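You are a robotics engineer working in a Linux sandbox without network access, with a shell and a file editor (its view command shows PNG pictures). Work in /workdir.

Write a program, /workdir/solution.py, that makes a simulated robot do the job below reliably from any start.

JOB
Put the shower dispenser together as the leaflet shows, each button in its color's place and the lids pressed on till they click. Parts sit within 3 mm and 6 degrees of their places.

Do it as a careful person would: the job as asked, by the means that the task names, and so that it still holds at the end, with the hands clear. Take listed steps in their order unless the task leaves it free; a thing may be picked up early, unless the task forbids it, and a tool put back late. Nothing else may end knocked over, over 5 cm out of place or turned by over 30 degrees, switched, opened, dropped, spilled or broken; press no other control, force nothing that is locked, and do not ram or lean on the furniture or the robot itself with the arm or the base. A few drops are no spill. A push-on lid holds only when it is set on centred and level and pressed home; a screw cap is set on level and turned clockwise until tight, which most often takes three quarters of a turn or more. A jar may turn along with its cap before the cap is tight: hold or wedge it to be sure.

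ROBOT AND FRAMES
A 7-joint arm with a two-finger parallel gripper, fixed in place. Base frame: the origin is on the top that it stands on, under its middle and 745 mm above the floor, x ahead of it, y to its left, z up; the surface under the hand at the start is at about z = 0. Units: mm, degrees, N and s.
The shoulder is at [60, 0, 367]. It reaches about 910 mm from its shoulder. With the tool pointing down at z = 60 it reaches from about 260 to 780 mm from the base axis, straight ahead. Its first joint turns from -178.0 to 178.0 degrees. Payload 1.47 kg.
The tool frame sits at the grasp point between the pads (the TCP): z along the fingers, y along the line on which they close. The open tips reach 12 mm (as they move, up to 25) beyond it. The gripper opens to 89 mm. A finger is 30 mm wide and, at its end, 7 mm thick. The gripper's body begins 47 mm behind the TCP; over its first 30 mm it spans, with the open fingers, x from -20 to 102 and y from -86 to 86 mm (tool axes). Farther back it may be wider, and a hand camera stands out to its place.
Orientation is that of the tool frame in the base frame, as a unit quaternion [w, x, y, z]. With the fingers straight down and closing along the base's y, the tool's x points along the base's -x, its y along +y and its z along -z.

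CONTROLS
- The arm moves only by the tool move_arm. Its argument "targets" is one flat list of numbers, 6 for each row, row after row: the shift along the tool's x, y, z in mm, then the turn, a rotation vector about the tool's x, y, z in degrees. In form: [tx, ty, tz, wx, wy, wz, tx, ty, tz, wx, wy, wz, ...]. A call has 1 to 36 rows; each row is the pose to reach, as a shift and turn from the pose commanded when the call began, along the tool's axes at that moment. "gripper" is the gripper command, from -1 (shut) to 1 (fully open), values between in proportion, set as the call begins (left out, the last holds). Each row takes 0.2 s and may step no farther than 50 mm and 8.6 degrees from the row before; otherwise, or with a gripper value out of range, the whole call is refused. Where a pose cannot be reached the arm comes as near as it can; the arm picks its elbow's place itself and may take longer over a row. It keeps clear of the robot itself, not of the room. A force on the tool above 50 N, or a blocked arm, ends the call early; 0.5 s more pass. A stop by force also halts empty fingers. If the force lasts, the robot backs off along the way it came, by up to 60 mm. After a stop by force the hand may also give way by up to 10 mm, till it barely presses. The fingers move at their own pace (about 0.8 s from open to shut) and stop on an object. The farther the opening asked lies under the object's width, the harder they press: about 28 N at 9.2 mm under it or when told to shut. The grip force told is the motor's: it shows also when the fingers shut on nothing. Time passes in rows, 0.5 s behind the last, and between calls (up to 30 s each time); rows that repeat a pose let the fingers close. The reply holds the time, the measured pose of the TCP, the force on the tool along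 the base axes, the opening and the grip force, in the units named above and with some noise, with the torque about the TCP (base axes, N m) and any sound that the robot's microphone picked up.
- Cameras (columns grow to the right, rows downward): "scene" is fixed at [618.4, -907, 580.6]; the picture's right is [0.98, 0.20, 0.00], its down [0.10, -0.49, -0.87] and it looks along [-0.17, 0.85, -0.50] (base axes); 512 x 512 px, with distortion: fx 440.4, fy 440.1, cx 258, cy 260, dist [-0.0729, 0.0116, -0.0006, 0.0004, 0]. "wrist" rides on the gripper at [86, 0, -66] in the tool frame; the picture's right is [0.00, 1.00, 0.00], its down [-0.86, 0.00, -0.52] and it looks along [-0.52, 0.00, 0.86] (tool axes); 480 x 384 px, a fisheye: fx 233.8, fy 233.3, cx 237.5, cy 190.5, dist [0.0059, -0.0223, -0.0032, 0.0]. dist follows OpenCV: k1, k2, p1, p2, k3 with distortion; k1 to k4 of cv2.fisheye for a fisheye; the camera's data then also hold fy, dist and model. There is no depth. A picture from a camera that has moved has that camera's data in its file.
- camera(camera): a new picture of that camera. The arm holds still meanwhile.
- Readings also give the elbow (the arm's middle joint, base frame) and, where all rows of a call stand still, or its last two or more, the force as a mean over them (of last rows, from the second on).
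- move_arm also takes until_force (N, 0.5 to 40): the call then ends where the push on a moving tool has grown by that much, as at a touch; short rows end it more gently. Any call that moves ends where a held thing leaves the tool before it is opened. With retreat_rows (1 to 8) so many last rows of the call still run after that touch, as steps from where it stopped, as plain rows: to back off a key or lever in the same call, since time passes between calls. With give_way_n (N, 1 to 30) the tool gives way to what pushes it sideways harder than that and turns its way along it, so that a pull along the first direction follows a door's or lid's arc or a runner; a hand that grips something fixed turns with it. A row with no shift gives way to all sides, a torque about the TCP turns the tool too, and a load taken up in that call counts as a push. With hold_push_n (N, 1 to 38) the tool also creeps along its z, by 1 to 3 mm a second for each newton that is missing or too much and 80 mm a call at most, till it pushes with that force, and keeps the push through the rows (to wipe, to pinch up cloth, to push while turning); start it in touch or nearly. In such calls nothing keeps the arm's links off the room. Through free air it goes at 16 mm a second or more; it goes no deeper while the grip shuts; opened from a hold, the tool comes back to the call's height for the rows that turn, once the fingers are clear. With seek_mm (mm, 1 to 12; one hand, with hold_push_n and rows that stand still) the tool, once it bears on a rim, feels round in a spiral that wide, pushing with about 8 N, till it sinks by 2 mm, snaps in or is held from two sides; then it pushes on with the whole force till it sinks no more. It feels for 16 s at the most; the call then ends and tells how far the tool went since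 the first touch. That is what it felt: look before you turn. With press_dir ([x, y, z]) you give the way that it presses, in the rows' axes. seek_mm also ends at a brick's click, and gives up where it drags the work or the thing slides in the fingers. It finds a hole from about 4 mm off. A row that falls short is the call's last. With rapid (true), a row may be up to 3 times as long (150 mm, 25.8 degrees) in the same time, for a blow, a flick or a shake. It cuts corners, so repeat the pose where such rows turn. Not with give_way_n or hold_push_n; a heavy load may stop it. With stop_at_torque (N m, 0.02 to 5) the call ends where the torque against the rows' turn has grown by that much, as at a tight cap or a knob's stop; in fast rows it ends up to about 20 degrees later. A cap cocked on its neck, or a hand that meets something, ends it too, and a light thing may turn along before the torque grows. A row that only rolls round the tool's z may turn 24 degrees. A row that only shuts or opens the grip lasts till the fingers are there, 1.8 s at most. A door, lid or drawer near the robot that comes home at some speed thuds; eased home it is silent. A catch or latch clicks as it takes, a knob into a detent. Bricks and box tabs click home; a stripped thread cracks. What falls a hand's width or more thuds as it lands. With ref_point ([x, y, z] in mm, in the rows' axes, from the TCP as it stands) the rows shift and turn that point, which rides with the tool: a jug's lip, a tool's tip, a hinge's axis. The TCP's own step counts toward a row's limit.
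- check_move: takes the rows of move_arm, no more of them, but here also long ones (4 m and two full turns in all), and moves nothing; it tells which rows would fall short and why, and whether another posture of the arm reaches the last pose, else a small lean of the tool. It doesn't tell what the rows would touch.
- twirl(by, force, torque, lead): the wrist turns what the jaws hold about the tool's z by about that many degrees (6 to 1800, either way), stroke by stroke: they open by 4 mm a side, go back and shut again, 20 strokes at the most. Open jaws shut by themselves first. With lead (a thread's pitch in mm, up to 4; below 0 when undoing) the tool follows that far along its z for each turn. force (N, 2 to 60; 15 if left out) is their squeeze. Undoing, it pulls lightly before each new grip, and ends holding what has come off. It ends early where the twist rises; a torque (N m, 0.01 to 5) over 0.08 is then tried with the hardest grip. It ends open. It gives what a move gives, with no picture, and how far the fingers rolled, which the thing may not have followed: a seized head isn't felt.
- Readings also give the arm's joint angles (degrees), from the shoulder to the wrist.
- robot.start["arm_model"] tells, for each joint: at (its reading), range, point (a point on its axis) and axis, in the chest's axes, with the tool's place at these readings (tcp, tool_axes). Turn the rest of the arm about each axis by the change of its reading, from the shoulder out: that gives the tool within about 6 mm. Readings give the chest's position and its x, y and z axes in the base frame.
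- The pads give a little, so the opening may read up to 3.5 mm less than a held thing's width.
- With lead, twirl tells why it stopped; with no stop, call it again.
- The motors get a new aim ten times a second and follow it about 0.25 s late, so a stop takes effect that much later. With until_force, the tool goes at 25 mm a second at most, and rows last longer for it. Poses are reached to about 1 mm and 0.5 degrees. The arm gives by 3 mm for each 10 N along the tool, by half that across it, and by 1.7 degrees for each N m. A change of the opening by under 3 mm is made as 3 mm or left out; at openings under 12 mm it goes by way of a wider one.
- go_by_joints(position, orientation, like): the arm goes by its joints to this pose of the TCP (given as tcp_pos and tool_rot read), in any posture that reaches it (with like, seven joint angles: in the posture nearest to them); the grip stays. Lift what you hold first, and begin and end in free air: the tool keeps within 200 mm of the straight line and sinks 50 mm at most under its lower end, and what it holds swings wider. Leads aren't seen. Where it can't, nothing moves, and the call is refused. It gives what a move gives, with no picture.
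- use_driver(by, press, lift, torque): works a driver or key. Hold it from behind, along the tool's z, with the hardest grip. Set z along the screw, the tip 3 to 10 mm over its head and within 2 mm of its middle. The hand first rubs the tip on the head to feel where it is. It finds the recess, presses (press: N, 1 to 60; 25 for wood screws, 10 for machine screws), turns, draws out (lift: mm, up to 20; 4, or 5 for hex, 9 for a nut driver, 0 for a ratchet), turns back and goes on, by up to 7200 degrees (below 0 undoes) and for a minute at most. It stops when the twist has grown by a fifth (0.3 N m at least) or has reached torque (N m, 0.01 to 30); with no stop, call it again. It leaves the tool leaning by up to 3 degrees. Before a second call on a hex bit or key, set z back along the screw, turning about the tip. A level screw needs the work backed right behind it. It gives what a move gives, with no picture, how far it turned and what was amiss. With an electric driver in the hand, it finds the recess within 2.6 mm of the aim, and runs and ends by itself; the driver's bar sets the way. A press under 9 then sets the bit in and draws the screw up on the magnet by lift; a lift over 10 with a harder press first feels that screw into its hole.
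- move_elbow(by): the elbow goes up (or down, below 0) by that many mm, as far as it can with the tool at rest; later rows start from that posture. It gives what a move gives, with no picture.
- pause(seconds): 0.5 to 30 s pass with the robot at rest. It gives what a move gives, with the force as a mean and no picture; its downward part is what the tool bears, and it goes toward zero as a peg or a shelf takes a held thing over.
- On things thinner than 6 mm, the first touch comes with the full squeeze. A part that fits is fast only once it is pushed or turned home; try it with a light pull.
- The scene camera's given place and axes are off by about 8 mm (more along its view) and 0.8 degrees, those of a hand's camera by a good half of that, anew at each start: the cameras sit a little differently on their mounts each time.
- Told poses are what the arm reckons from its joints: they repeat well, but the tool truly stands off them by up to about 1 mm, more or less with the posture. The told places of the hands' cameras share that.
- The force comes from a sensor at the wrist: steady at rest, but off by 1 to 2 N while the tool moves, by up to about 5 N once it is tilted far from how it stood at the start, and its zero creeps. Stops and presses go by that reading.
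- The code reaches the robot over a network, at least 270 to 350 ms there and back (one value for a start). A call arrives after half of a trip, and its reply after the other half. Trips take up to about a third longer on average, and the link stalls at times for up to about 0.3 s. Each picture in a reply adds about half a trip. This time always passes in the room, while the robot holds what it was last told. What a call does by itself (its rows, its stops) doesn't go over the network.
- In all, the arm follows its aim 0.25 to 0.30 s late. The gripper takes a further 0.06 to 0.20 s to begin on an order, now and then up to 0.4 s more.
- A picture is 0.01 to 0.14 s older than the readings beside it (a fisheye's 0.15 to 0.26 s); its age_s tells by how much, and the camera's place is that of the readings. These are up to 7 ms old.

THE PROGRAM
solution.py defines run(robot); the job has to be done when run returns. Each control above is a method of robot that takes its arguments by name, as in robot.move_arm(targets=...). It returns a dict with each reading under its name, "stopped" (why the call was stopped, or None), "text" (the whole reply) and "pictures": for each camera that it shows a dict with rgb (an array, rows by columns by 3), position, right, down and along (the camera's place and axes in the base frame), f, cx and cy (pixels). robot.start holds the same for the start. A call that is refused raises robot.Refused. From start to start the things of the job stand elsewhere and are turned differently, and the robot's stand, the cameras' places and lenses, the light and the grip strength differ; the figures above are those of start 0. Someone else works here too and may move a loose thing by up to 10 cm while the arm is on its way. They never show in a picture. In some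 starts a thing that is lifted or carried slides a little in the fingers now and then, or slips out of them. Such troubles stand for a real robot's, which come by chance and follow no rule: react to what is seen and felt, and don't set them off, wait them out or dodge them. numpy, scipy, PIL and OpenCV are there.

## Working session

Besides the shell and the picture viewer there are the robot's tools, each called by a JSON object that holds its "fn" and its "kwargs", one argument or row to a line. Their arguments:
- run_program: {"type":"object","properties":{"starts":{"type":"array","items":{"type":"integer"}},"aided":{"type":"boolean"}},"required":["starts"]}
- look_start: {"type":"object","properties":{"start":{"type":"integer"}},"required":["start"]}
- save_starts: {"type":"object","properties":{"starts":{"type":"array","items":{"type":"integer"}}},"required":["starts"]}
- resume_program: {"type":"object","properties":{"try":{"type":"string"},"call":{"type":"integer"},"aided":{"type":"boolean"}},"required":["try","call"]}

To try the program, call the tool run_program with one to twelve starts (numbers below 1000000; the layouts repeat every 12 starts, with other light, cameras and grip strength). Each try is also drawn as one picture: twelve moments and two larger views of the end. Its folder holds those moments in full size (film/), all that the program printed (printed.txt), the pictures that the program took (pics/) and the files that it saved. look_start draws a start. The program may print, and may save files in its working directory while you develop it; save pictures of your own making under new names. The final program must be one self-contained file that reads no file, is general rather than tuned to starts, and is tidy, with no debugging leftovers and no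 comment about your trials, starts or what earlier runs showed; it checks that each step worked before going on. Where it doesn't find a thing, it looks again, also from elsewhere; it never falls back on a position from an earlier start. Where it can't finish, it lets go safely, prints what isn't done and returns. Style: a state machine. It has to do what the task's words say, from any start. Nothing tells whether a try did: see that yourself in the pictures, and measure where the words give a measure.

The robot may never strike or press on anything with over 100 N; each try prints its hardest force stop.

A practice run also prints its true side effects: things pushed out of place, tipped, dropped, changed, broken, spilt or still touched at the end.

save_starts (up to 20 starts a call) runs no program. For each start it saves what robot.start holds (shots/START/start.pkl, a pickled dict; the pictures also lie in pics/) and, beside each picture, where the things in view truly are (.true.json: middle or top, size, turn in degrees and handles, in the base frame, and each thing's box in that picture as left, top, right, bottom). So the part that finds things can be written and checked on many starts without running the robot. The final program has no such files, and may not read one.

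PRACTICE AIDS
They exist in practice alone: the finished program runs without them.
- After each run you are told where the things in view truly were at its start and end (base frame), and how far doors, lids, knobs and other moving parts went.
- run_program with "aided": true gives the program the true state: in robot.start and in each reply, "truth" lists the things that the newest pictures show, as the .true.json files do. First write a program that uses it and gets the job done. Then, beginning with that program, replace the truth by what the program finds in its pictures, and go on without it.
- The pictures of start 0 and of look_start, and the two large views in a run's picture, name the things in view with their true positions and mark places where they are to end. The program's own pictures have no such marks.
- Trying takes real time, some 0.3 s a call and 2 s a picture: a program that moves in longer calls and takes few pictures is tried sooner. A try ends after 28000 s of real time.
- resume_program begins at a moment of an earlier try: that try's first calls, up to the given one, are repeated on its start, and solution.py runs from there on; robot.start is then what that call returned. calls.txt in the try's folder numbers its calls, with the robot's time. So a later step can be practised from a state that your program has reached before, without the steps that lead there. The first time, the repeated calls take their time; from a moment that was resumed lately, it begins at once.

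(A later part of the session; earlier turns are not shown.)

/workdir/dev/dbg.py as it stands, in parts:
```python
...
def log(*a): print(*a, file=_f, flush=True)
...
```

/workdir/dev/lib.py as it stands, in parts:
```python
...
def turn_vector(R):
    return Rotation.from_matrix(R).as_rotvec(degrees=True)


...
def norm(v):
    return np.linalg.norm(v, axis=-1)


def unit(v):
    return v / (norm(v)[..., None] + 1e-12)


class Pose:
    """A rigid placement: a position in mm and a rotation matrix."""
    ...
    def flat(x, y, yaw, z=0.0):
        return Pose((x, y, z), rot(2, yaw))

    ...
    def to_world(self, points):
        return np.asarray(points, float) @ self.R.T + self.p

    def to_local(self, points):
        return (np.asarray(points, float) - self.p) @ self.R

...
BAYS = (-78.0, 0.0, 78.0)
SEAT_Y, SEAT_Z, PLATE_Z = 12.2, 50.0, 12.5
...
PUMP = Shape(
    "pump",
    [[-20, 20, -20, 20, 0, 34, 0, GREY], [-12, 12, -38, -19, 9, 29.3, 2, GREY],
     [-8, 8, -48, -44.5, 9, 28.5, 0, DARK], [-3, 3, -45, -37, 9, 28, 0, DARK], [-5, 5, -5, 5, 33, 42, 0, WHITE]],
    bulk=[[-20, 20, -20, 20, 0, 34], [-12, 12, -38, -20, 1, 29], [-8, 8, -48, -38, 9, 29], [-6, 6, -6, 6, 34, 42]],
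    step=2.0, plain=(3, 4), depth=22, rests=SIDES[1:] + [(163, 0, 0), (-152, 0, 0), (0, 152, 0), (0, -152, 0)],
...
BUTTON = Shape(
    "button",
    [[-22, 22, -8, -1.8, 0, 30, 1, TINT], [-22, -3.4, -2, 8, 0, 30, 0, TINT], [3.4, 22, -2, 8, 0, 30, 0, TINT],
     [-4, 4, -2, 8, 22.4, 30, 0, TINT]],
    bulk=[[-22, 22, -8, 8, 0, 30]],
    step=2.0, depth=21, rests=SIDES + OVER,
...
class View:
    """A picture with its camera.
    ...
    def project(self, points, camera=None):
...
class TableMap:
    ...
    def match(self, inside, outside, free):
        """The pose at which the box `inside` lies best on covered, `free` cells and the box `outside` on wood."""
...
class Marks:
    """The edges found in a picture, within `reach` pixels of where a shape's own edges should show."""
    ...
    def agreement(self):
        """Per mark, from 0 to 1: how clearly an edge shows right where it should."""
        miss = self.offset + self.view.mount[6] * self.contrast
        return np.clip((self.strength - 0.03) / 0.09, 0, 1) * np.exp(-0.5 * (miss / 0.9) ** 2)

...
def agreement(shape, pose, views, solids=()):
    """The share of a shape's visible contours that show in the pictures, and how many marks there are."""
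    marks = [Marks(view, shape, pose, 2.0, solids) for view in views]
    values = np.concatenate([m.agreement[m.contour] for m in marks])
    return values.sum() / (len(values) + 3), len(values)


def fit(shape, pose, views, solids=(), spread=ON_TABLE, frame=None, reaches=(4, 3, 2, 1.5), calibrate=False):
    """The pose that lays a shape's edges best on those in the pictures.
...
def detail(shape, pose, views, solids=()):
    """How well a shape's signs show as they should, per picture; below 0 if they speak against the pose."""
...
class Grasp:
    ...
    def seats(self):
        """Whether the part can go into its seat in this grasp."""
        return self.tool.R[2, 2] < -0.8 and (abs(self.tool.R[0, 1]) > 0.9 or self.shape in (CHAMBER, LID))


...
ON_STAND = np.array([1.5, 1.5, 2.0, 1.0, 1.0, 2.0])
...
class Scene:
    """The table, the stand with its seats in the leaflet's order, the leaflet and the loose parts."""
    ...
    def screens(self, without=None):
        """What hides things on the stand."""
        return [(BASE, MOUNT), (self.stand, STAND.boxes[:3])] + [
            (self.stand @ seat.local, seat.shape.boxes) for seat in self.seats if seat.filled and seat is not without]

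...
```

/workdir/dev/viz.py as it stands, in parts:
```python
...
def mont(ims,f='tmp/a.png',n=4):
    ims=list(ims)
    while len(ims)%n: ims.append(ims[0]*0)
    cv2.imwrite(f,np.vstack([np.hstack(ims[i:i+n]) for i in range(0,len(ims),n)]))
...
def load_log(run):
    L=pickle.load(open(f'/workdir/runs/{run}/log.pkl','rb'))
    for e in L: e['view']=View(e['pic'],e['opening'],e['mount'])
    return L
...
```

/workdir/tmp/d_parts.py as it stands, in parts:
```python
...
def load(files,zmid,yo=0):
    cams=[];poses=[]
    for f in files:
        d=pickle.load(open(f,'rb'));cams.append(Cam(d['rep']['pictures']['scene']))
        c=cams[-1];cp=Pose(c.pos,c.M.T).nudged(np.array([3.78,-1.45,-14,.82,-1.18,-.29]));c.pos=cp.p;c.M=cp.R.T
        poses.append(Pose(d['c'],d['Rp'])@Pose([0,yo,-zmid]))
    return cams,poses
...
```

```bash
cd /workdir && sed -n 400,646p runs/030_start37/log.txt | cut -c1-120 | awk '!/ look [0-9]/' | sed -e 's/move_arm  ->//' | head -150
```

```text
   #281 511s go_by_joints  -> [ -5.1 299.6 152.1] F[-0.6  0.2 -0.3] w60.5  q [142, -4, -45, 152, 10, 43, 32]
pick t=511 button left button
   #282 512s move_arm {'gripper': 0.34983127109111356} -> [ -5.1 299.4 151.2] F[-0.3  0.3 -0.6] w60.1 
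     locate button agree 0.94/85 at [-24.7 268.6   0.2] rot [0. 0.] yaw 147.2
   #285 515s  [-17.6 280.1  66.8] F[-0.5  0.1 -0.4] w60.1 
     locate button agree 0.90/85 at [-24.7 268.7   0.3] rot [0. 0.] yaw 146.7
   #287 517s  [-18.2 278.3  59.8] F[-0.3  0.3 -0.6] w60.1 
   #288 519s move_arm {'until_force': 7} -> [-22.8 272.3  32.5] F[-0.4  0.3 -0.6] w60.1 
   #289 522s move_arm {'gripper': -1.0} -> [-22.9 272.4  32.5] F[-0.4  0.3  0.2] w44.0 
   #290 524s  [ -5.6 299.2 151.2] F[-0.4  0.3 -0.9] w44.0 
carry t=524 button left button
     trial button agree 0.93/41 at [ -7.1 296.7 119.6] rot [-0.4  0.1] yaw 146.7
     held  [ 5.1  0.  31.1] [15.4 -0.   0. ]
   #292 527s go_by_joints  -> [197.8 430.1 192.5] F[-0.5  0.  -0.4] w44.0  q [107, 2, -34, 146, -25, 16, -15]
   #292 go_by_joints REFUSED it found no way there; nothing moved [110.2  17.9 -66.7 148.6 -66.2 -18.2 -75.8]
   #294 533s  [289.6 405.9 175.5] F[-0.3  0.2 -0.3] w44.0 
   #296 536s  [315.5 369.7 170.3] F[-0.5  0.2 -0.1] w44.0 
   #297 539s go_by_joints  -> [273.6 200.3 166.3] F[-0.5  0.3 -0.2] w44.0  q [103, 30, -88, 151, -112, -49, -133]
insert t=539 button left button
     trial button agree 0.74/41 at [274.1 203.6 135.4] rot [-1.4  0. ] yaw 3.1
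     held  [ 5.4  0.  31. ] [16.8 -0.1  0. ]
     sight_seat stand agree 0.65/180 at [350.7 242.1   0.8] rot [0. 0.] yaw 2.9
   #300 542s  [273.4 198.8 122.7] F[-0.5  0.3  0. ] w44.0 
     trial button agree 0.91/41 at [273.6 202.2  91.9] rot [-0.  0.] yaw 3.1
     held  [ 5.7  0.  30.8] [16.9 -0.   0. ]
     sight_seat stand agree 0.56/139 at [350.1 242.    0.6] rot [0. 0.] yaw 2.8
   #302 544s  [273.2 200.  112.6] F[-0.4  0.2  0.2] w44.0 
   #303 545s  [273.2 200.  113.6] F[-0.4  0.4 -0.2] w44.0 
   #304 547s  [273.5 200.3 112.2] F[-0.4  0.1  0.1] w44.0 
   #305 548s  [273.8 200.3 111.2] F[-0.3  0.2  0.4] w44.0 
   #306 550s  [273.7 200.4 108.8] F[-0.2  0.1  0. ] w44.0 
   #307 551s  [274.  200.  108.1] F[ 0.1 -0.9  1.6] w44.0 
   #308 553s  [273.7 199.9 115.1] F[-0.4  0.2 -0.5] w44.0 
   #309 554s  [273.6 200.  122.5] F[-0.3  0.  -0.2] w44.0 
     trial button agree 0.88/41 at [273.9 204.1  91.5] rot [0.1 0. ] yaw 3.1
     held  [ 5.4  0.  31. ] [16.8 -0.   0. ]
     sight_seat stand agree 0.60/140 at [350.2 242.3   0.5] rot [0. 0.] yaw 2.7
   #311 556s  [272.8 199.8 112.9] F[-0.6  0.1 -0.2] w44.0 
   #312 558s  [274.1 202.2 113.9] F[-0.5  0.3 -0.4] w44.0 
   #313 559s  [274.3 202.  112.7] F[-0.5  0.3 -0.6] w44.0 
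   #314 561s  [274.1 202.1 111.6] F[-0.5  0.2 -0.3] w44.0 
   #315 562s  [274.1 202.2 109.6] F[-0.5  0.2  0. ] w44.0 
   #316 564s  [274.1 201.7 108.8] F[-0.4 -0.6  1.4] w44.0 
   #317 565s  [273.9 202.1 115.1] F[-0.5  0.  -0.3] w44.0 
   #318 566s  [274.3 199.4 122.1] F[-0.3  0.3 -0.5] w44.0 
     trial button agree 0.81/41 at [274.5 203.2  91.1] rot [-0.   0.1] yaw 3.2
     held  [ 5.5  0.  31. ] [16.7 -0.   0. ]
     sight_seat stand agree 0.56/138 at [350.2 242.    0.5] rot [0. 0.] yaw 2.8
   #320 569s  [272.8 197.7 113.7] F[-0.7  0.4 -0.1] w44.0 
   #321 570s  [274.  198.5 113.6] F[-0.7 -0.2 -0.1] w44.0 
   #322 572s  [274.  198.7 112.1] F[-0.9  0.3 -0.3] w44.0 
   #323 573s  [274.3 198.5 110.1] F[-0.5  0.4 -0.7] w44.0 
   #324 575s  [274.1 198.4 109. ] F[-0.4  0.2  0. ] w44.0 
   #325 576s  [274.3 198.6 107.5] F[-0.5  0.2  0. ] w44.0 
   #326 578s  [274.2 198.4 106.5] F[-0.6 -0.1 -0.2] w44.0 
   #327 579s  [274.3 198.6 104. ] F[-0.5  0.3 -0.3] w44.0 
   #328 581s  [274.3 198.6 101.2] F[-0.4  0.5  0. ] w44.0 
   #329 582s  [274.3 199.   96.8] F[-0.5  0.2 -0.2] w44.0 
   #330 584s  [274.9 198.5  95.1] F[-0.1  0.5  3.9] w44.0 
   #331 585s  [274.5 198.8 113. ] F[-0.6  0.2 -0.4] w44.0 
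   #332 586s  [273.5 199.4 122.3] F[-0.3  0.5 -0.3] w44.0 
     trial button agree 0.91/41 at [273.7 203.2  91.3] rot [-0.2  0. ] yaw 2.8
     held  [ 5.7  0.  30.8] [16.9 -0.   0. ]
     sight_seat stand agree 0.54/138 at [350.  242.3   0.4] rot [0. 0.] yaw 2.8
   #334 589s  [271.5 199.  113.7] F[-0.6  0.1 -0.3] w44.0 
   #335 590s  [271.7 200.3 113.7] F[-0.4  0.1 -0.1] w44.0 
   #336 592s  [271.7 200.6 111.6] F[-0.4  0.4  0.1] w44.0 
   #337 593s  [271.6 200.3 110.7] F[ 0.  -0.2  0.9] w44.0 
   #338 595s  [271.8 200.5 108.9] F[-0.6  0.2  0. ] w44.0 
   #339 596s  [271.8 200.1 108.1] F[ 0.  -0.6  0.9] w44.0 
   #340 598s  [271.8 199.1 106.6] F[-0.5 -3.1  3.3] w44.0 
   #341 599s  [271.4 199.9 114.4] F[-0.5  0.2 -0.2] w44.0 
   #342 600s  [273.9 199.7 123.6] F[-0.6  0.2 -0.5] w44.0 
     trial button agree 0.91/41 at [274.  203.9  92.4] rot [0.1 0. ] yaw 2.8
     held  [ 5.6  0.  30.9] [16.7 -0.   0. ]
     sight_seat stand agree 0.57/143 at [350.1 242.    0.5] rot [0. 0.] yaw 2.9
   #344 603s  [275.  198.8 112.4] F[-0.3  0.3 -0.4] w44.0 
   #345 604s  [276.4 200.3 113.6] F[-0.5  0.4 -0.3] w44.0 
   #346 606s  [276.5 200.2 112.6] F[-0.5  0.2 -0.3] w44.0 
   #347 607s  [275.9 199.8 111.3] F[-0.7  0.4 -0.3] w44.0 
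   #348 608s  [276.2 199.9 109.8] F[-0.4  0.6 -0.3] w44.0 
   #349 610s  [276.6 200.  108.7] F[-0.3 -0.2  0.6] w44.0 
   #350 612s  [276.5 198.9 107.5] F[-0.5 -3.   3.4] w44.0 
   #351 613s  [276.1 199.8 113.9] F[-0.3  0.4 -0.4] w44.0 
   #352 614s  [273.9 199.6 122.7] F[-0.4  0.3 -0.4] w44.0 
     trial button agree 0.90/41 at [273.9 203.6  91.7] rot [-0.1  0.1] yaw 2.9
     held  [ 5.4  0.  31. ] [16.8 -0.   0. ]
     sight_seat stand agree 0.58/138 at [350.  242.    0.5] rot [0. 0.] yaw 2.9
   #354 617s  [273.4 195.9 113.9] F[-0.5  0.3 -0.4] w44.0 
   #355 618s  [274.2 196.8 113.9] F[-0.6  0.6 -0.2] w44.0 
   #356 620s  [274.6 197.  112.6] F[-0.6  0.2 -0.3] w44.0 
   #357 621s  [274.4 197.2 110.3] F[-0.6  0.3 -0.2] w44.0 
   #358 622s  [274.3 197.1 109.3] F[-0.5  0.5 -0.1] w44.0 
   #359 624s  [274.2 197.3 108.3] F[-0.6  0.4 -0.1] w44.0 
   #360 625s  [274.4 197.4 105.9] F[-0.9  0.2 -0.3] w44.0 
   #361 627s  [274.4 197.4 104.8] F[-0.6  0.3 -0.5] w44.0 
   #362 628s  [273.7 197.3 100.7] F[-0.8  0.8 -0.3] w44.0 
   #363 630s  [274.2 197.1  96.8] F[-0.8  0.6 -0.3] w44.0 
   #364 631s  [274.4 197.5  92.6] F[-0.6  0.3 -0.4] w44.0 
   #365 633s  [274.5 197.4  91.5] F[-0.3  0.4 -0.6] w44.0 
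   #366 634s  [274.5 197.6  90.4] F[-0.3  0.3 -0.5] w44.0 
   #367 636s  [273.6 197.   88.1] F[-0.3  0.  -0.3] w44.0 
   #368 637s  [273.7 197.   88.1] F[-0.6  0.2 -0.2] w44.0 
   #369 639s move_arm {'gripper': 0.34983127109111356} -> [273.7 197.   88.1] F[-0.4 -0.1 -0.1] w60.1 
   #370 641s  [273.9 197.3 166.4] F[-0.8  0.2 -0.3] w60.1 
verify t=641 button left button
     seated button agree 0.92/85 at [274.1 203.2  59.2] rot [ 1.4 -0.2] yaw 2.8
   state 371
choose t=641 button left button
examine t=641 button left button
   #372 644s go_by_joints  -> [317.  335.7 180.1] F[-0.4  0.2 -0.2] w60.1  q [100, 12, -65, 147, -89, -21, -64]
   #373 649s go_by_joints  -> [ 34.2 346.9 206.7] F[-0.4  0.3 -0.7] w60.1  q [117, -15, -26, 154, -4, 37, 124]
   #375 654s go_by_joints  -> [159.1 349.2 170.8] F[-0.6  0.3 -0.8] w60.1  q [79, 1, -4, 143, -3, 43, -31]
   #376 657s go_by_joints  -> [-52.  378.  177.3] F[-1.   0.8 -0.3] w60.1  q [41, 13, 62, 136, -5, 47, -134]
   state 377
choose t=657 button left button
   #378 660s go_by_joints  -> [-25.8 421.3 151.2] F[-0.7 -0.1 -0.6] w60.1  q [71, 19, 28, 126, 1, 49, -143]
pick t=660 button middle button
   #379 662s move_arm {'gripper': 0.34983127109111356} -> [-26.  421.8 152.4] F[-0.9  0.3 -0.4] w60.1 
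     locate button agree 0.83/57 at [-43.4 390.1   0.2] rot [-0.  0.] yaw -29.2
   #382 664s  [-37.3 401.8  66.1] F[-0.5  0.2 -0.4] w60.1 
     locate button agree 0.77/85 at [-43.3 390.2   0.4] rot [-0.  0.] yaw -29.2
   #384 666s  [-37.9 400.3  59.9] F[-0.8  0.  -0.2] w60.1 
   #385 668s move_arm {'until_force': 7} -> [-41.2 393.5  31.6] F[-0.6  0.3 -0.7] w60.1 
   #386 670s move_arm {'gripper': -1.0} -> [-41.2 393.6  31.8] F[-0.4  0.2 -0.1] w44.0 
   #387 672s  [-26.6 421.3 152.6] F[-0.6  0.2 -0.7] w44.0 
carry t=672 button middle button
     trial button agree 0.76/42 at [-28.3 417.6 120.8] rot [-0.5 -0.3] yaw -29.0
     held  [-4.2 -0.1 31.9] [-14.3   0.1  -0.1]
   #389 677s go_by_joints  -> [157.6 405.9 165.3] F[-0.7  0.6 -0.4] w44.0  q [53, 13, 24, 130, -7, 48, -34]
   #390 681s go_by_joints  -> [351.7 211.4 166.6] F[-0.6  0.5 -0.4] w44.0  q [34, 2, 7, 143, -16, 45, 140]
insert t=681 button middle button
     trial button agree 0.78/42 at [352.  207.9 135.1] rot [0.6 0.2] yaw 3.1
     held  [-4.2 -0.1 31.8] [-14.9   0.1  -0.1]
     sight_seat stand agree 0.69/67 at [349.6 242.    0.2] rot [0. 0.] yaw 3.2
   #393 684s  [350.2 210.7 122.7] F[-0.5  0.4 -0.6] w44.0 
     trial button agree 0.68/42 at [351.3 207.   91.5] rot [ 0.6 -0.1] yaw 3.1
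     held  [-4.3 -0.  31.7] [-15.2   0.1  -0. ]
     sight_seat stand agree 0.51/22 at [348.6 241.5   0. ] rot [0. 0.] yaw 3.1
   #395 686s  [350.7 211.1 113.9] F[-0.7  0.1 -0.5] w44.0 
   #396 688s  [350.7 211.1 113.9] F[-0.8  0.5 -0.4] w44.0 
   #397 690s  [351.6 211.9 112.8] F[-0.3  0.5 -0.4] w44.0 
   #398 691s  [351.3 211.8 110.7] F[-0.5  0.   0.4] w44.0 
   #399 692s  [351.4 211.9 109.7] F[-0.6  0.  -0.3] w44.0 
   #400 694s  [351.1 211.8 107.7] F[-0.7  0.1 -0.4] w44.0 
   #401 695s  [351.2 211.5 106.9] F[ 0.1 -1.   1.1] w44.0 
   #402 697s  [351.9 210.6 105.5] F[-0.9 -1.5  1.3] w44.0 
   #403 698s  [351.5 211.5 115.2] F[-0.5  0.4 -0.5] w44.0 
   #404 700s  [351.1 211.2 123. ] F[-0.5  0.1 -0.8] w44.0 
     trial button agree 0.90/41 at [352.  206.1  92.1] rot [-2.2 -0.1] yaw 2.7
```

```bash
cd /workdir && export OMP_NUM_THREADS=1 && cat > dev/t42.py <<'E'
from viz import *
import re,sys
rows=[]
for d in sorted(sum([glob.glob(f'/workdir/runs/{a}*') for a in sys.argv[1:]],[])):
    run=d.split('/')[-1]
    try: L=pickle.load(open(d+'/log.pkl','rb'))
    except Exception: continue
    T=open(d+'/log.txt').read().split('\n')
    mv={}
    for l in T:
        m=re.match(r'   #(\d+) \d+s move_arm (.*?) -> \[(.*?)\] F\[(.*?)\]',l)
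        if m: mv[int(m[1])]=(np.array(m[3].split(),float),np.array(m[4].split(),float),m[2])
    for i,e in enumerate(L[:-1]):
        if e['where'][:1]!=['sight_seat'] or not e['load'] or e['load'][0]!='button': continue
        n=e['n']; seq=[]
        while n+1 in mv and not mv[n+1][2]: n+=1; seq.append(mv[n])
        if len(seq)<5: continue
        v=View(e['pic'],e['opening'],e['mount']); st=Pose(*e['stand']); load=Pose(*e['load'][1])
        bay=e['seat']-3; tgt=st@Pose((BAYS[bay],SEAT_Y-47.1,SEAT_Z+6.6))
        b=v.tool@load
        P=np.array([tgt.to_local(b.p+s[0]-v.tool.p) for s in seq]); F=np.array([s[1] for s in seq]); F=(F-F[1])@st.R
        k=P[:,2].argmin(); j=min(k,np.argmax(P[:,2]<22.5) if (P[:,2]<22.5).any() else k)
        cam=st.R[:,1]@v.tool.R[:,0]; lean=np.degrees(np.arcsin(st.R[:,1]@v.tool.R[:,2]))
        # pump as seen in last inspect
        iv=[View(x['pic'],x['opening'],x['mount']) for x in L[:i] if x['where'][1:]==['inspect']][-3:]
        sc=Scene(); sc.stand=st; 
        for s_,f in zip(sc.seats,e['filled']): s_.filled=f and s_.shape is PUMP
        pt=st@sc.seats[bay].local
        pp=fit(PUMP,pt,iv,sc.screens(sc.seats[bay]),spread=ON_STAND,frame=pt); head=pt.to_local(pp.to_world([0,-46,20]))-[0,-46,20]
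        p1=fit(PUMP,pt,[v],sc.screens(sc.seats[bay])+[(b,BUTTON.bulk)],spread=np.array([1.5,1.5,.3,.2,.2,1.]),frame=pt); a1=agreement(PUMP,p1,[v],sc.screens(sc.seats[bay])+[(b,BUTTON.bulk)])
        h1=pt.to_local(p1.to_world([0,-46,20]))-[0,-46,20]
        tilt=turn_vector(tgt.R.T@b.R)
        print(f"{run[:3]}.{run[9:]:2s} b{bay} cam{cam:+.0f} ln{lean:+3.0f} at {P[j,0]:+.1f} {P[j,1]:+.1f} tilt{tilt[0]:+.1f} head {head[0]:+.1f} {head[1]:+.1f} now {h1[0]:+.1f} {h1[1]:+.1f} {a1[0]:.1f}/{a1[1]:2d} -> h{P[k,2]:5.1f} y{P[k,1]:+.1f} Fy{F[:k+1,1][np.abs(F[:k+1,1]).argmax()]:+.1f}", 'IN' if P[k,2]<3 else '')
E
python dev/t42.py 029 030
```

```text
029.25 b2 cam-1 ln-11 at -0.4 +0.1 tilt-0.0 head -0.2 +0.2 now -0.5 +0.8 0.8/60 -> h -0.4 y+0.7 Fy+0.4 IN
029.25 b0 cam-1 ln+16 at +0.2 +0.1 tilt-0.2 head +0.4 -0.1 now +0.7 +1.4 0.7/58 -> h 19.3 y+0.1 Fy-1.4 
029.25 b0 cam-1 ln+17 at -0.1 +2.2 tilt+0.1 head +0.4 -0.1 now -0.4 -0.3 0.7/64 -> h 20.5 y+1.7 Fy-0.9 
029.25 b0 cam-1 ln+16 at -0.3 -0.6 tilt-0.2 head +0.4 -0.1 now -0.4 -0.5 0.7/60 -> h  6.7 y-0.6 Fy-0.4 
029.25 b0 cam-1 ln+17 at -1.3 -0.3 tilt-0.1 head +0.4 -0.1 now +0.0 +1.5 0.7/60 -> h 21.8 y-0.3 Fy-2.3 
029.25 b0 cam-1 ln+17 at +1.9 -0.7 tilt-0.1 head +0.4 -0.1 now -0.4 +1.9 0.7/61 -> h 22.0 y-0.7 Fy-2.1 
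029.25 b0 cam-1 ln+17 at +0.1 -3.2 tilt+0.2 head +0.4 -0.1 now +0.1 +1.8 0.7/58 -> h  0.5 y-2.6 Fy+1.2 IN
029.25 b1 cam-1 ln-14 at -0.4 +0.6 tilt-0.3 head -0.3 +0.2 now -0.4 +0.9 0.9/62 -> h  0.1 y+0.8 Fy+0.4 IN
029.26 b1 cam-1 ln-14 at -0.4 +0.9 tilt-0.3 head -0.1 +0.5 now -0.7 +0.9 0.8/60 -> h  0.1 y+0.6 Fy-0.3 IN
029.27 b1 cam+1 ln -1 at -0.3 -0.2 tilt-0.1 head +0.0 -0.2 now +0.2 -1.0 0.6/105 -> h  1.7 y-0.5 Fy-2.7 IN
029.27 b0 cam-1 ln -0 at +0.7 -0.2 tilt-0.2 head +0.2 -0.0 now +0.3 +1.1 0.9/49 -> h  0.7 y-1.0 Fy-0.7 IN
029.27 b2 cam-1 ln-15 at +0.8 -0.1 tilt-0.1 head +0.8 +0.3 now +0.4 +1.2 0.9/60 -> h  0.8 y-0.2 Fy-0.7 IN
029.46 b1 cam-1 ln+16 at +0.2 +0.1 tilt+0.1 head -0.1 +0.1 now +0.3 +2.3 0.6/58 -> h  1.9 y-0.0 Fy-2.2 IN
029.46 b0 cam-1 ln-15 at +0.0 +0.1 tilt-0.0 head +0.3 -0.4 now +0.2 +0.9 0.9/58 -> h  1.0 y-0.0 Fy-1.0 IN
029.46 b2 cam-1 ln-15 at +0.2 -0.1 tilt+0.0 head +0.2 -0.1 now -0.5 +1.5 0.8/60 -> h  1.0 y+0.0 Fy-1.4 IN
030.23 b1 cam-1 ln-29 at -0.1 +0.1 tilt-0.1 head +0.5 -0.2 now -0.1 +0.0 0.4/28 -> h  0.1 y+1.1 Fy+0.7 IN
030.23 b0 cam-1 ln-15 at -0.5 -0.4 tilt-0.4 head +0.3 +0.4 now -0.1 +1.1 0.8/63 -> h  0.2 y-0.1 Fy-0.5 IN
030.23 b2 cam-1 ln-14 at -0.6 +0.2 tilt+0.1 head +0.5 +0.0 now -0.0 +0.9 0.8/62 -> h  0.3 y+0.4 Fy-0.4 IN
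030.26 b1 cam-1 ln+29 at -0.1 +0.1 tilt-0.3 head -0.0 +0.4 now -0.1 +0.1 0.6/82 -> h  2.8 y+0.1 Fy+0.2 IN
030.26 b2 cam-1 ln +2 at -0.2 -0.9 tilt+0.0 head -0.4 -0.3 now -0.4 +0.8 0.9/50 -> h  0.6 y-0.9 Fy+0.5 IN
030.26 b0 cam-1 ln-15 at +0.3 +0.3 tilt-0.2 head +0.2 +0.3 now -0.3 +0.9 0.8/60 -> h -0.0 y-0.1 Fy-0.3 IN
030.35 b1 cam-1 ln-15 at -0.5 -0.3 tilt-0.0 head -0.1 +0.2 now -0.0 -0.5 0.7/46 -> h  0.3 y-0.5 Fy-0.2 IN
030.35 b0 cam-1 ln-15 at -0.6 -0.3 tilt+0.0 head +0.6 +0.3 now +0.4 +0.0 0.7/43 -> h 21.0 y-0.3 Fy-1.2 
030.35 b0 cam-1 ln-15 at +0.2 +1.6 tilt-0.1 head +0.6 +0.3 now +0.0 +0.0 0.7/42 -> h 18.9 y+0.5 Fy-2.5 
030.35 b0 cam-1 ln-15 at -0.5 -1.5 tilt+0.2 head +0.6 +0.3 now -0.5 +0.8 0.5/44 -> h  7.7 y-1.0 Fy-0.8 
030.35 b0 cam-1 ln-15 at -1.5 +0.0 tilt-0.2 head +0.6 +0.3 now +0.1 -0.3 0.7/44 -> h 23.2 y+0.0 Fy-1.3 
030.35 b0 cam-1 ln-15 at +1.5 +0.0 tilt+0.0 head +0.6 +0.3 now +0.2 -0.3 0.6/40 -> h 22.4 y+0.0 Fy-1.5 
030.35 b0 cam-1 ln-15 at +0.1 -3.3 tilt+0.1 head +0.6 +0.3 now +0.3 +0.2 0.7/44 -> h  0.1 y-2.8 Fy+1.0 IN
030.35 b2 cam-1 ln-15 at +0.1 -0.7 tilt-0.0 head +0.5 +0.2 now +0.2 +0.1 0.8/42 -> h  5.4 y-1.2 Fy-1.4 
030.37 b2 cam-1 ln-15 at +0.1 +0.3 tilt+0.3 head +0.8 +0.5 now +1.3 +1.1 0.7/36 -> h  1.1 y-1.0 Fy-1.9 IN
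030.37 b0 cam-1 ln+17 at -0.0 +1.0 tilt+0.1 head -0.4 -0.7 now +0.9 +1.1 0.6/56 -> h 20.2 y+0.5 Fy-1.3 
030.37 b0 cam-1 ln+17 at +0.5 +2.4 tilt-0.0 head -0.4 -0.7 now +1.2 +0.1 0.7/55 -> h 21.1 y+1.9 Fy-0.9 
030.37 b0 cam-1 ln+17 at +0.4 -1.0 tilt-0.1 head -0.4 -0.7 now +0.8 -0.1 0.6/54 -> h  7.2 y-1.1 Fy+0.7 
030.37 b0 cam-1 ln+17 at -1.9 +1.1 tilt+0.1 head -0.4 -0.7 now +0.9 +2.1 0.6/48 -> h 18.8 y-0.3 Fy-3.2 
030.37 b0 cam-1 ln+17 at +2.5 +0.0 tilt-0.1 head -0.4 -0.7 now +1.2 +0.0 0.7/58 -> h 19.7 y-1.0 Fy-3.4 
030.37 b0 cam-1 ln+17 at +0.5 -2.5 tilt-0.0 head -0.4 -0.7 now +1.1 -0.3 0.7/58 -> h  0.3 y-2.7 Fy-0.6 IN
030.37 b1 cam-1 ln-15 at +0.2 +0.5 tilt+0.2 head -0.1 +0.2 now +0.5 +0.5 0.7/36 -> h 17.1 y-0.7 Fy-2.0 
030.37 b1 cam-1 ln-15 at +0.0 +2.8 tilt-0.1 head -0.1 +0.2 now +0.4 +1.3 0.5/34 -> h 20.1 y+2.6 Fy-1.8 
030.37 b1 cam-1 ln-13 at +0.4 -2.3 tilt+0.2 head -0.1 +0.2 now +0.2 +0.9 0.6/40 -> h 18.2 y-3.3 Fy-2.3 
030.37 b1 cam-1 ln-15 at -1.9 +1.1 tilt-0.1 head -0.1 +0.2 now -0.3 +1.2 0.5/34 -> h 18.6 y+0.8 Fy-2.1 
030.37 b1 cam-1 ln-13 at +2.7 -1.1 tilt+0.3 head -0.1 +0.2 now +0.1 +1.3 0.6/38 -> h 17.7 y-1.6 Fy-1.4 
030.37 b1 cam-1 ln-15 at +0.3 -2.1 tilt+0.1 head -0.1 +0.2 now +0.4 +1.2 0.5/34 -> h 16.1 y-3.6 Fy-3.5 
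030.37 b1 cam-1 ln-13 at -0.3 +2.8 tilt+0.3 head -0.1 +0.2 now +0.5 +1.3 0.5/40 -> h 20.1 y+2.1 Fy-1.6 
030.37 b1 cam-1 ln+16 at -0.7 -0.6 tilt-0.1 head -0.9 +1.0 now -0.7 -0.9 0.6/54 -> h  7.0 y-1.1 Fy-2.7 
030.37 b1 cam-1 ln+16 at -0.6 +2.4 tilt+0.1 head -0.9 +1.0 now +0.9 -1.2 0.7/58 -> h 19.1 y+1.5 Fy-2.2 
030.37 b1 cam-1 ln+16 at +0.0 -1.7 tilt+0.2 head -0.9 +1.0 now +0.7 -0.8 0.7/58 -> h  5.7 y-1.0 Fy-1.2 
030.37 b1 cam-1 ln+16 at -1.9 +0.5 tilt-0.1 head -0.9 +1.0 now +0.4 -1.5 0.6/58 -> h 19.1 y+0.4 Fy-0.9 
030.37 b1 cam-1 ln+16 at +2.4 -0.3 tilt+0.0 head -0.9 +1.0 now +0.2 -0.8 0.7/58 -> h 17.6 y-0.9 Fy-1.7 
030.37 b1 cam-1 ln+16 at -0.5 -3.4 tilt-0.1 head -0.9 +1.0 now +1.2 -1.0 0.6/58 -> h  6.6 y-2.6 Fy-2.8 
030.37 b1 cam-1 ln+16 at -0.8 +2.7 tilt+0.3 head -0.9 +1.0 now +0.6 +0.4 0.6/56 -> h 18.7 y+1.9 Fy-2.3 
030.37 b1 cam-1 ln+35 at -0.3 -0.8 tilt-0.2 head -0.3 +0.5 now +0.1 -1.2 0.7/84 -> h  0.5 y-0.8 Fy-0.5 IN
030.46 b1 cam-1 ln+17 at -1.8 +0.3 tilt+0.1 head +0.1 +0.1 now -1.0 +1.7 0.7/62 -> h  1.0 y+0.2 Fy-0.6 IN
030.46 b0 cam-1 ln-15 at -0.8 +1.7 tilt-0.0 head +0.4 -0.3 now -0.2 +2.7 0.8/58 -> h 21.6 y+1.7 Fy-2.8 
030.46 b0 cam-1 ln-14 at -0.8 +1.8 tilt+0.2 head +0.4 -0.3 now -0.4 +2.9 0.8/60 -> h  1.0 y+1.2 Fy-3.3 IN
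030.46 b2 cam-1 ln-16 at +0.3 +0.4 tilt-0.2 head +0.0 +0.4 now -0.4 +1.9 0.8/58 -> h  1.4 y+0.2 Fy-1.3 IN
030.47 b1 cam-1 ln-29 at -0.5 -0.0 tilt+0.0 head +0.4 +0.7 now -0.1 -0.4 0.8/26 -> h -0.0 y-0.2 Fy+0.3 IN
030.47 b0 cam-1 ln-14 at +0.4 +1.1 tilt+0.1 head +0.5 +0.6 now -0.1 +0.5 0.7/64 -> h -0.2 y+1.1 Fy-0.3 IN
030.47 b2 cam-1 ln-14 at -0.5 +0.8 tilt+0.1 head +0.5 +0.6 now +0.1 +0.4 0.6/64 -> h -0.4 y+0.8 Fy+0.4 IN
```

```bash
cd /workdir && export OMP_NUM_THREADS=1 && cat > dev/t43.py <<'E'
from viz import *
import sys
run=sys.argv[1]; ns=list(map(int,sys.argv[2:])); L=load_log(run); ims=[]
for e in L:
    if e['n'] in ns:
        v=e['view']; st=Pose(*e['stand']); bay=e['seat']%3
        tgt=st@Pose((BAYS[bay],SEAT_Y-47.1,SEAT_Z+6.6)); b=v.tool@Pose(*e['load'][1]) if e['load'] else tgt
        pump=st@Pose((BAYS[bay],SEAT_Y,SEAT_Z))
        c=v.project(((b.p+15*Z)+(pump.p+20*Z))[None]/2)[0]; size=560; k=size/190; A=np.array([[k,0,size/2-k*c[0]],[0,k,size/2-k*c[1]]])
        im=cv2.warpAffine(v.rgb[:,:,::-1].copy(),A,(size,size),flags=cv2.INTER_CUBIC)
        for sh,p,col,sol in ((BUTTON,b,(0,255,0),[]),(PUMP,pump,(0,0,255),[(b,BUTTON.bulk)])):
            m=Marks(v,sh,p,2.0,sol)
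            for q in v.project(p.to_world(m.points))*k+A[:,2]: cv2.circle(im,(int(q[0]*16),int(q[1]*16)),16,col,-1,cv2.LINE_AA,4)
        ims.append(im); print(e['n'],[ (t['name'],t['centre'],t['yaw']) for t in e['truth'] if norm(np.array(t['centre'])-tgt.p)<60], b.to_world([0,0,15]), pump.to_world([0,-14,21]))
mont(ims,n=3)
E
python dev/t43.py 030_start37 299 301 353 371 391 394
```

```text
301 [('orange button', [274.0, 202.0, 105.0], 3.0), ('pump', [273.0, 236.0, 71.0], 3.0)] [273.54 202.44 106.79] [271.81 236.28  71.  ]
353 [('orange button', [274.0, 203.0, 105.0], 3.0), ('pump', [273.0, 237.0, 72.0], 3.0)] [273.89 203.43 106.74] [271.81 236.28  71.  ]
371 [('orange button', [274.0, 203.0, 73.0], 3.0), ('pump', [273.0, 236.0, 71.0], 3.0)] [273.54 203.22  71.6 ] [271.81 236.28  71.  ]
391 [('dispenser stand', [351.0, 242.0, 61.0], 3.0), ('pump', [350.0, 241.0, 71.0], 3.0)] [352.09 207.88 149.99] [349.71 240.36  71.  ]
394 [('dispenser stand', [351.0, 242.0, 61.0], 3.0), ('pump', [350.0, 241.0, 71.0], 3.0), ('purple button', [352.0, 207.0, 106.0], -177.0)] [351.28 206.81 106.43] [349.71 240.36  71.  ]
```

View /workdir/tmp/a.png

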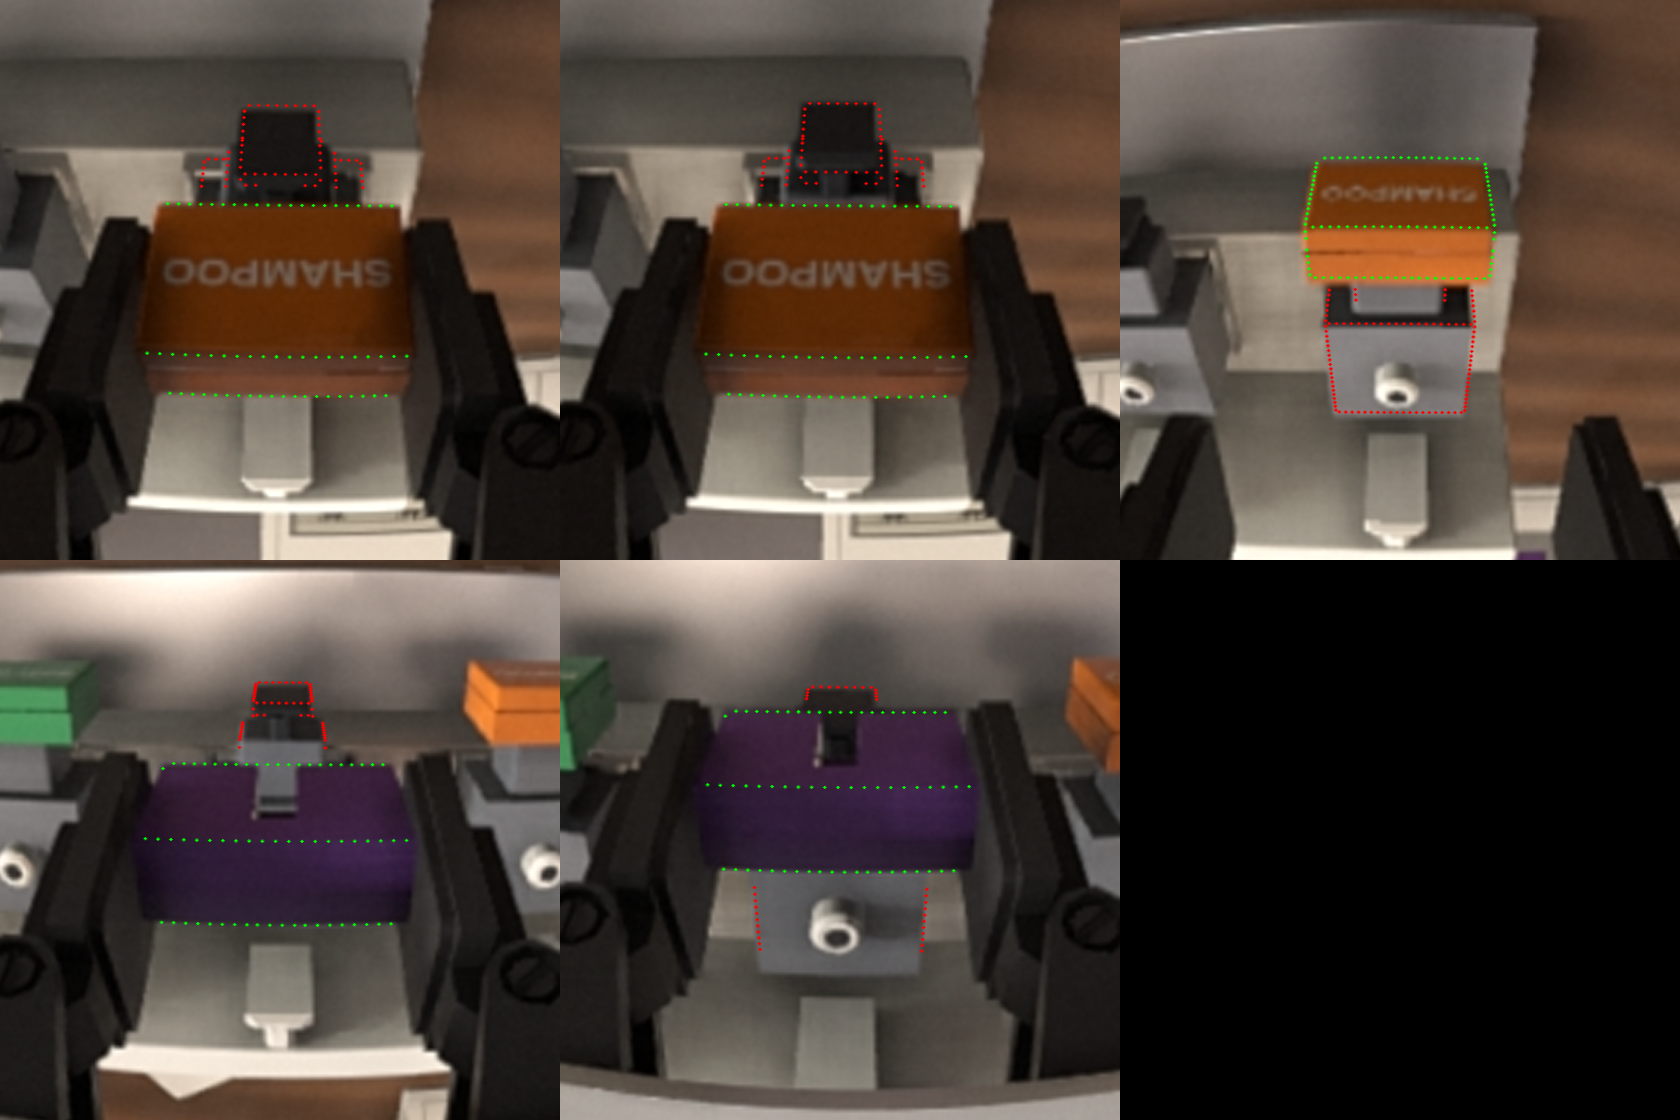

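```bash
cd /workdir && export OMP_NUM_THREADS=1 && cat > dev/t44.py <<'E'
from viz import *
import re,sys
out={}
for d in sorted(sum([glob.glob(f'/workdir/runs/{a}*') for a in sys.argv[1:]],[])):
    run=d.split('/')[-1]
    try: L=pickle.load(open(d+'/log.pkl','rb'))
    except Exception: continue
    mv={}
    for l in open(d+'/log.txt'):
        m=re.match(r'   #(\d+) \d+s move_arm (.*?) -> \[(.*?)\] F\[(.*?)\]',l)
        if m: mv[int(m[1])]=(np.array(m[3].split(),float),np.array(m[4].split(),float),m[2])
    for i,e in enumerate(L[:-1]):
        if e['where'][:1]!=['sight_seat'] or not e['load'] or e['load'][0]=='button': continue
        n=e['n']; seq=[]
        while n+1 in mv and not mv[n+1][2]: n+=1; seq.append(mv[n])
        if len(seq)<4: continue
        v=View(e['pic'],e['opening'],e['mount']); st=Pose(*e['stand']); load=Pose(*e['load'][1]); seat=Scene.__new__(Scene)
        if 'S' not in globals(): S=Scene().seats
        seat=S[e['seat']]; tgt=st@seat.local; b=v.tool@load
        P=np.array([tgt.to_local(b.p+s[0]-v.tool.p) for s in seq]); F=np.array([s[1] for s in seq]); F=(F-F[1])@st.R
        k=P[:,2].argmin(); j=min(k,np.argmax(P[:,2]<seat.entry+.5) if (P[:,2]<seat.entry+.5).any() else k)
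        fy=F[:k+1,1][np.abs(F[:k+1,1]).argmax()]; fx=F[:k+1,0][np.abs(F[:k+1,0]).argmax()]
        out.setdefault(seat.shape.name,[]).append((P[j,0],P[j,1],P[k,0],P[k,1],P[k,2],fx,fy,F[k,2],run[:3]+'.'+run[9:]))
for k,v in out.items():
    A=np.array([r[:8] for r in v]); ok=A[:,4]<3
    print(k,len(A),'ok',ok.sum(),'mean(entry xy, end xyz, Fxyz)',A[ok].mean(0),'sd',A[ok].std(0))
    for r,o in zip(v,ok):
        if not o: print('   fail',np.array(r[:8]),r[8])
E
python dev/t44.py 027 029 030
cat > dev/t45.py <<'E'
from viz import *
L=load_log('030_start37'); ims=[]
for e in L:
    if e['part'] and e['part'][0]=='button' and 372<e['n']<390:
        v=e['view']; p=Pose(*e['part'][1]); q=p@Pose.flat(0,0,180)
        if e['load']: p=v.tool@Pose(*e['load'][1]); q=p@Pose.flat(0,0,180)
        print(e['n'],e['where'],round(p.yaw),detail(BUTTON,p,[v]),detail(BUTTON,q,[v]),unit(p.to_local(v.eye)),norm(p.to_local(v.eye)))
        c=v.project(p.to_world([[0,0,15]]))[0]; k=400/np.ptp(v.project(p.to_world(BUTTON.corners)),axis=0).max()/1.4
        ims.append(cv2.warpAffine(v.rgb[:,:,::-1].copy(),np.array([[k,0,200-k*c[0]],[0,k,200-k*c[1]]]),(400,400),flags=cv2.INTER_CUBIC))
mont(ims,n=3)
E
python dev/t45.py
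```

```text
pump 59 ok 51 mean(entry xy, end xyz, Fxyz) [ 0.16  0.24 -0.03  0.39  0.53  0.02 -1.15  7.09] sd [0.38 0.6  0.51 0.49 0.59 1.7  1.62 2.49]
   fail [-0.13 -0.72 -0.35  0.6   3.83  2.24  2.4   9.6 ] 027.30
   fail [-0.03  0.3  -0.3   0.91  3.78  0.33  2.39  6.1 ] 027.30
   fail [ 0.02  0.7  -0.88  0.72  4.52 -3.12  0.75  7.7 ] 029.46
   fail [-0.32  1.83 -0.44  1.23  4.94 -1.85 -1.75  8.2 ] 029.46
   fail [ 0.11  0.42  0.08 -0.59  3.31  0.39 -4.87  8.2 ] 030.26
   fail [-0.13  1.89 -0.33  0.3   4.26 -0.43 -4.99  8.2 ] 030.26
   fail [-0.59  1.11 -0.03  0.38  5.4  -0.35 -2.79  6.6 ] 030.37
   fail [ 0.63  0.22  0.63  0.22  5.4   0.29 -4.12  7.6 ] 030.37
chamber 40 ok 38 mean(entry xy, end xyz, Fxyz) [ 0.01  0.13  0.05  0.65  0.05 -0.03 -0.7   8.34] sd [0.68 0.52 0.59 0.43 0.5  1.78 1.82 2.67]
   fail [-0.34 -0.21  0.37  0.06  7.33  0.6  -1.49 11.7 ] 029.25
   fail [ 0.56  1.18  1.27  1.34  7.11 -1.7  -3.92 12.5 ] 029.25
lid 38 ok 36 mean(entry xy, end xyz, Fxyz) [ 0.05  0.13  0.17  1.12 -0.01 -0.28 -2.69 18.45] sd [0.45 0.76 1.18 1.14 0.72 4.26 3.61 3.87]
   fail [ 0.52 -3.49  0.43 -3.19  4.58 -2.65 -1.83  0.2 ] 029.46
   fail [ 0.82 -3.45  1.12 -3.36  7.11 -1.12 -0.87  9.2 ] 030.46
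374 ['look_from', 'examine'] -29 1.0 1.0 [ 0.56 -0.    0.83] 324.9415819063689
377 ['look_from', 'examine'] -29 1.5984760385109973 1.3403371536944106 [-0.   -0.29  0.96] 276.1001982912036
380 ['pick', 'run'] -29 1.0 1.0 [-0.01 -0.11  0.99] 243.79280458853333
383 ['pick', 'run'] -29 1.4815481889016895 2.293458378480392 [-0.01 -0.3   0.95] 163.51998451279488
388 ['carry', 'run'] -29 -0.18345594 4.0 [-0.01 -0.43  0.9 ] 134.8478452339976
```

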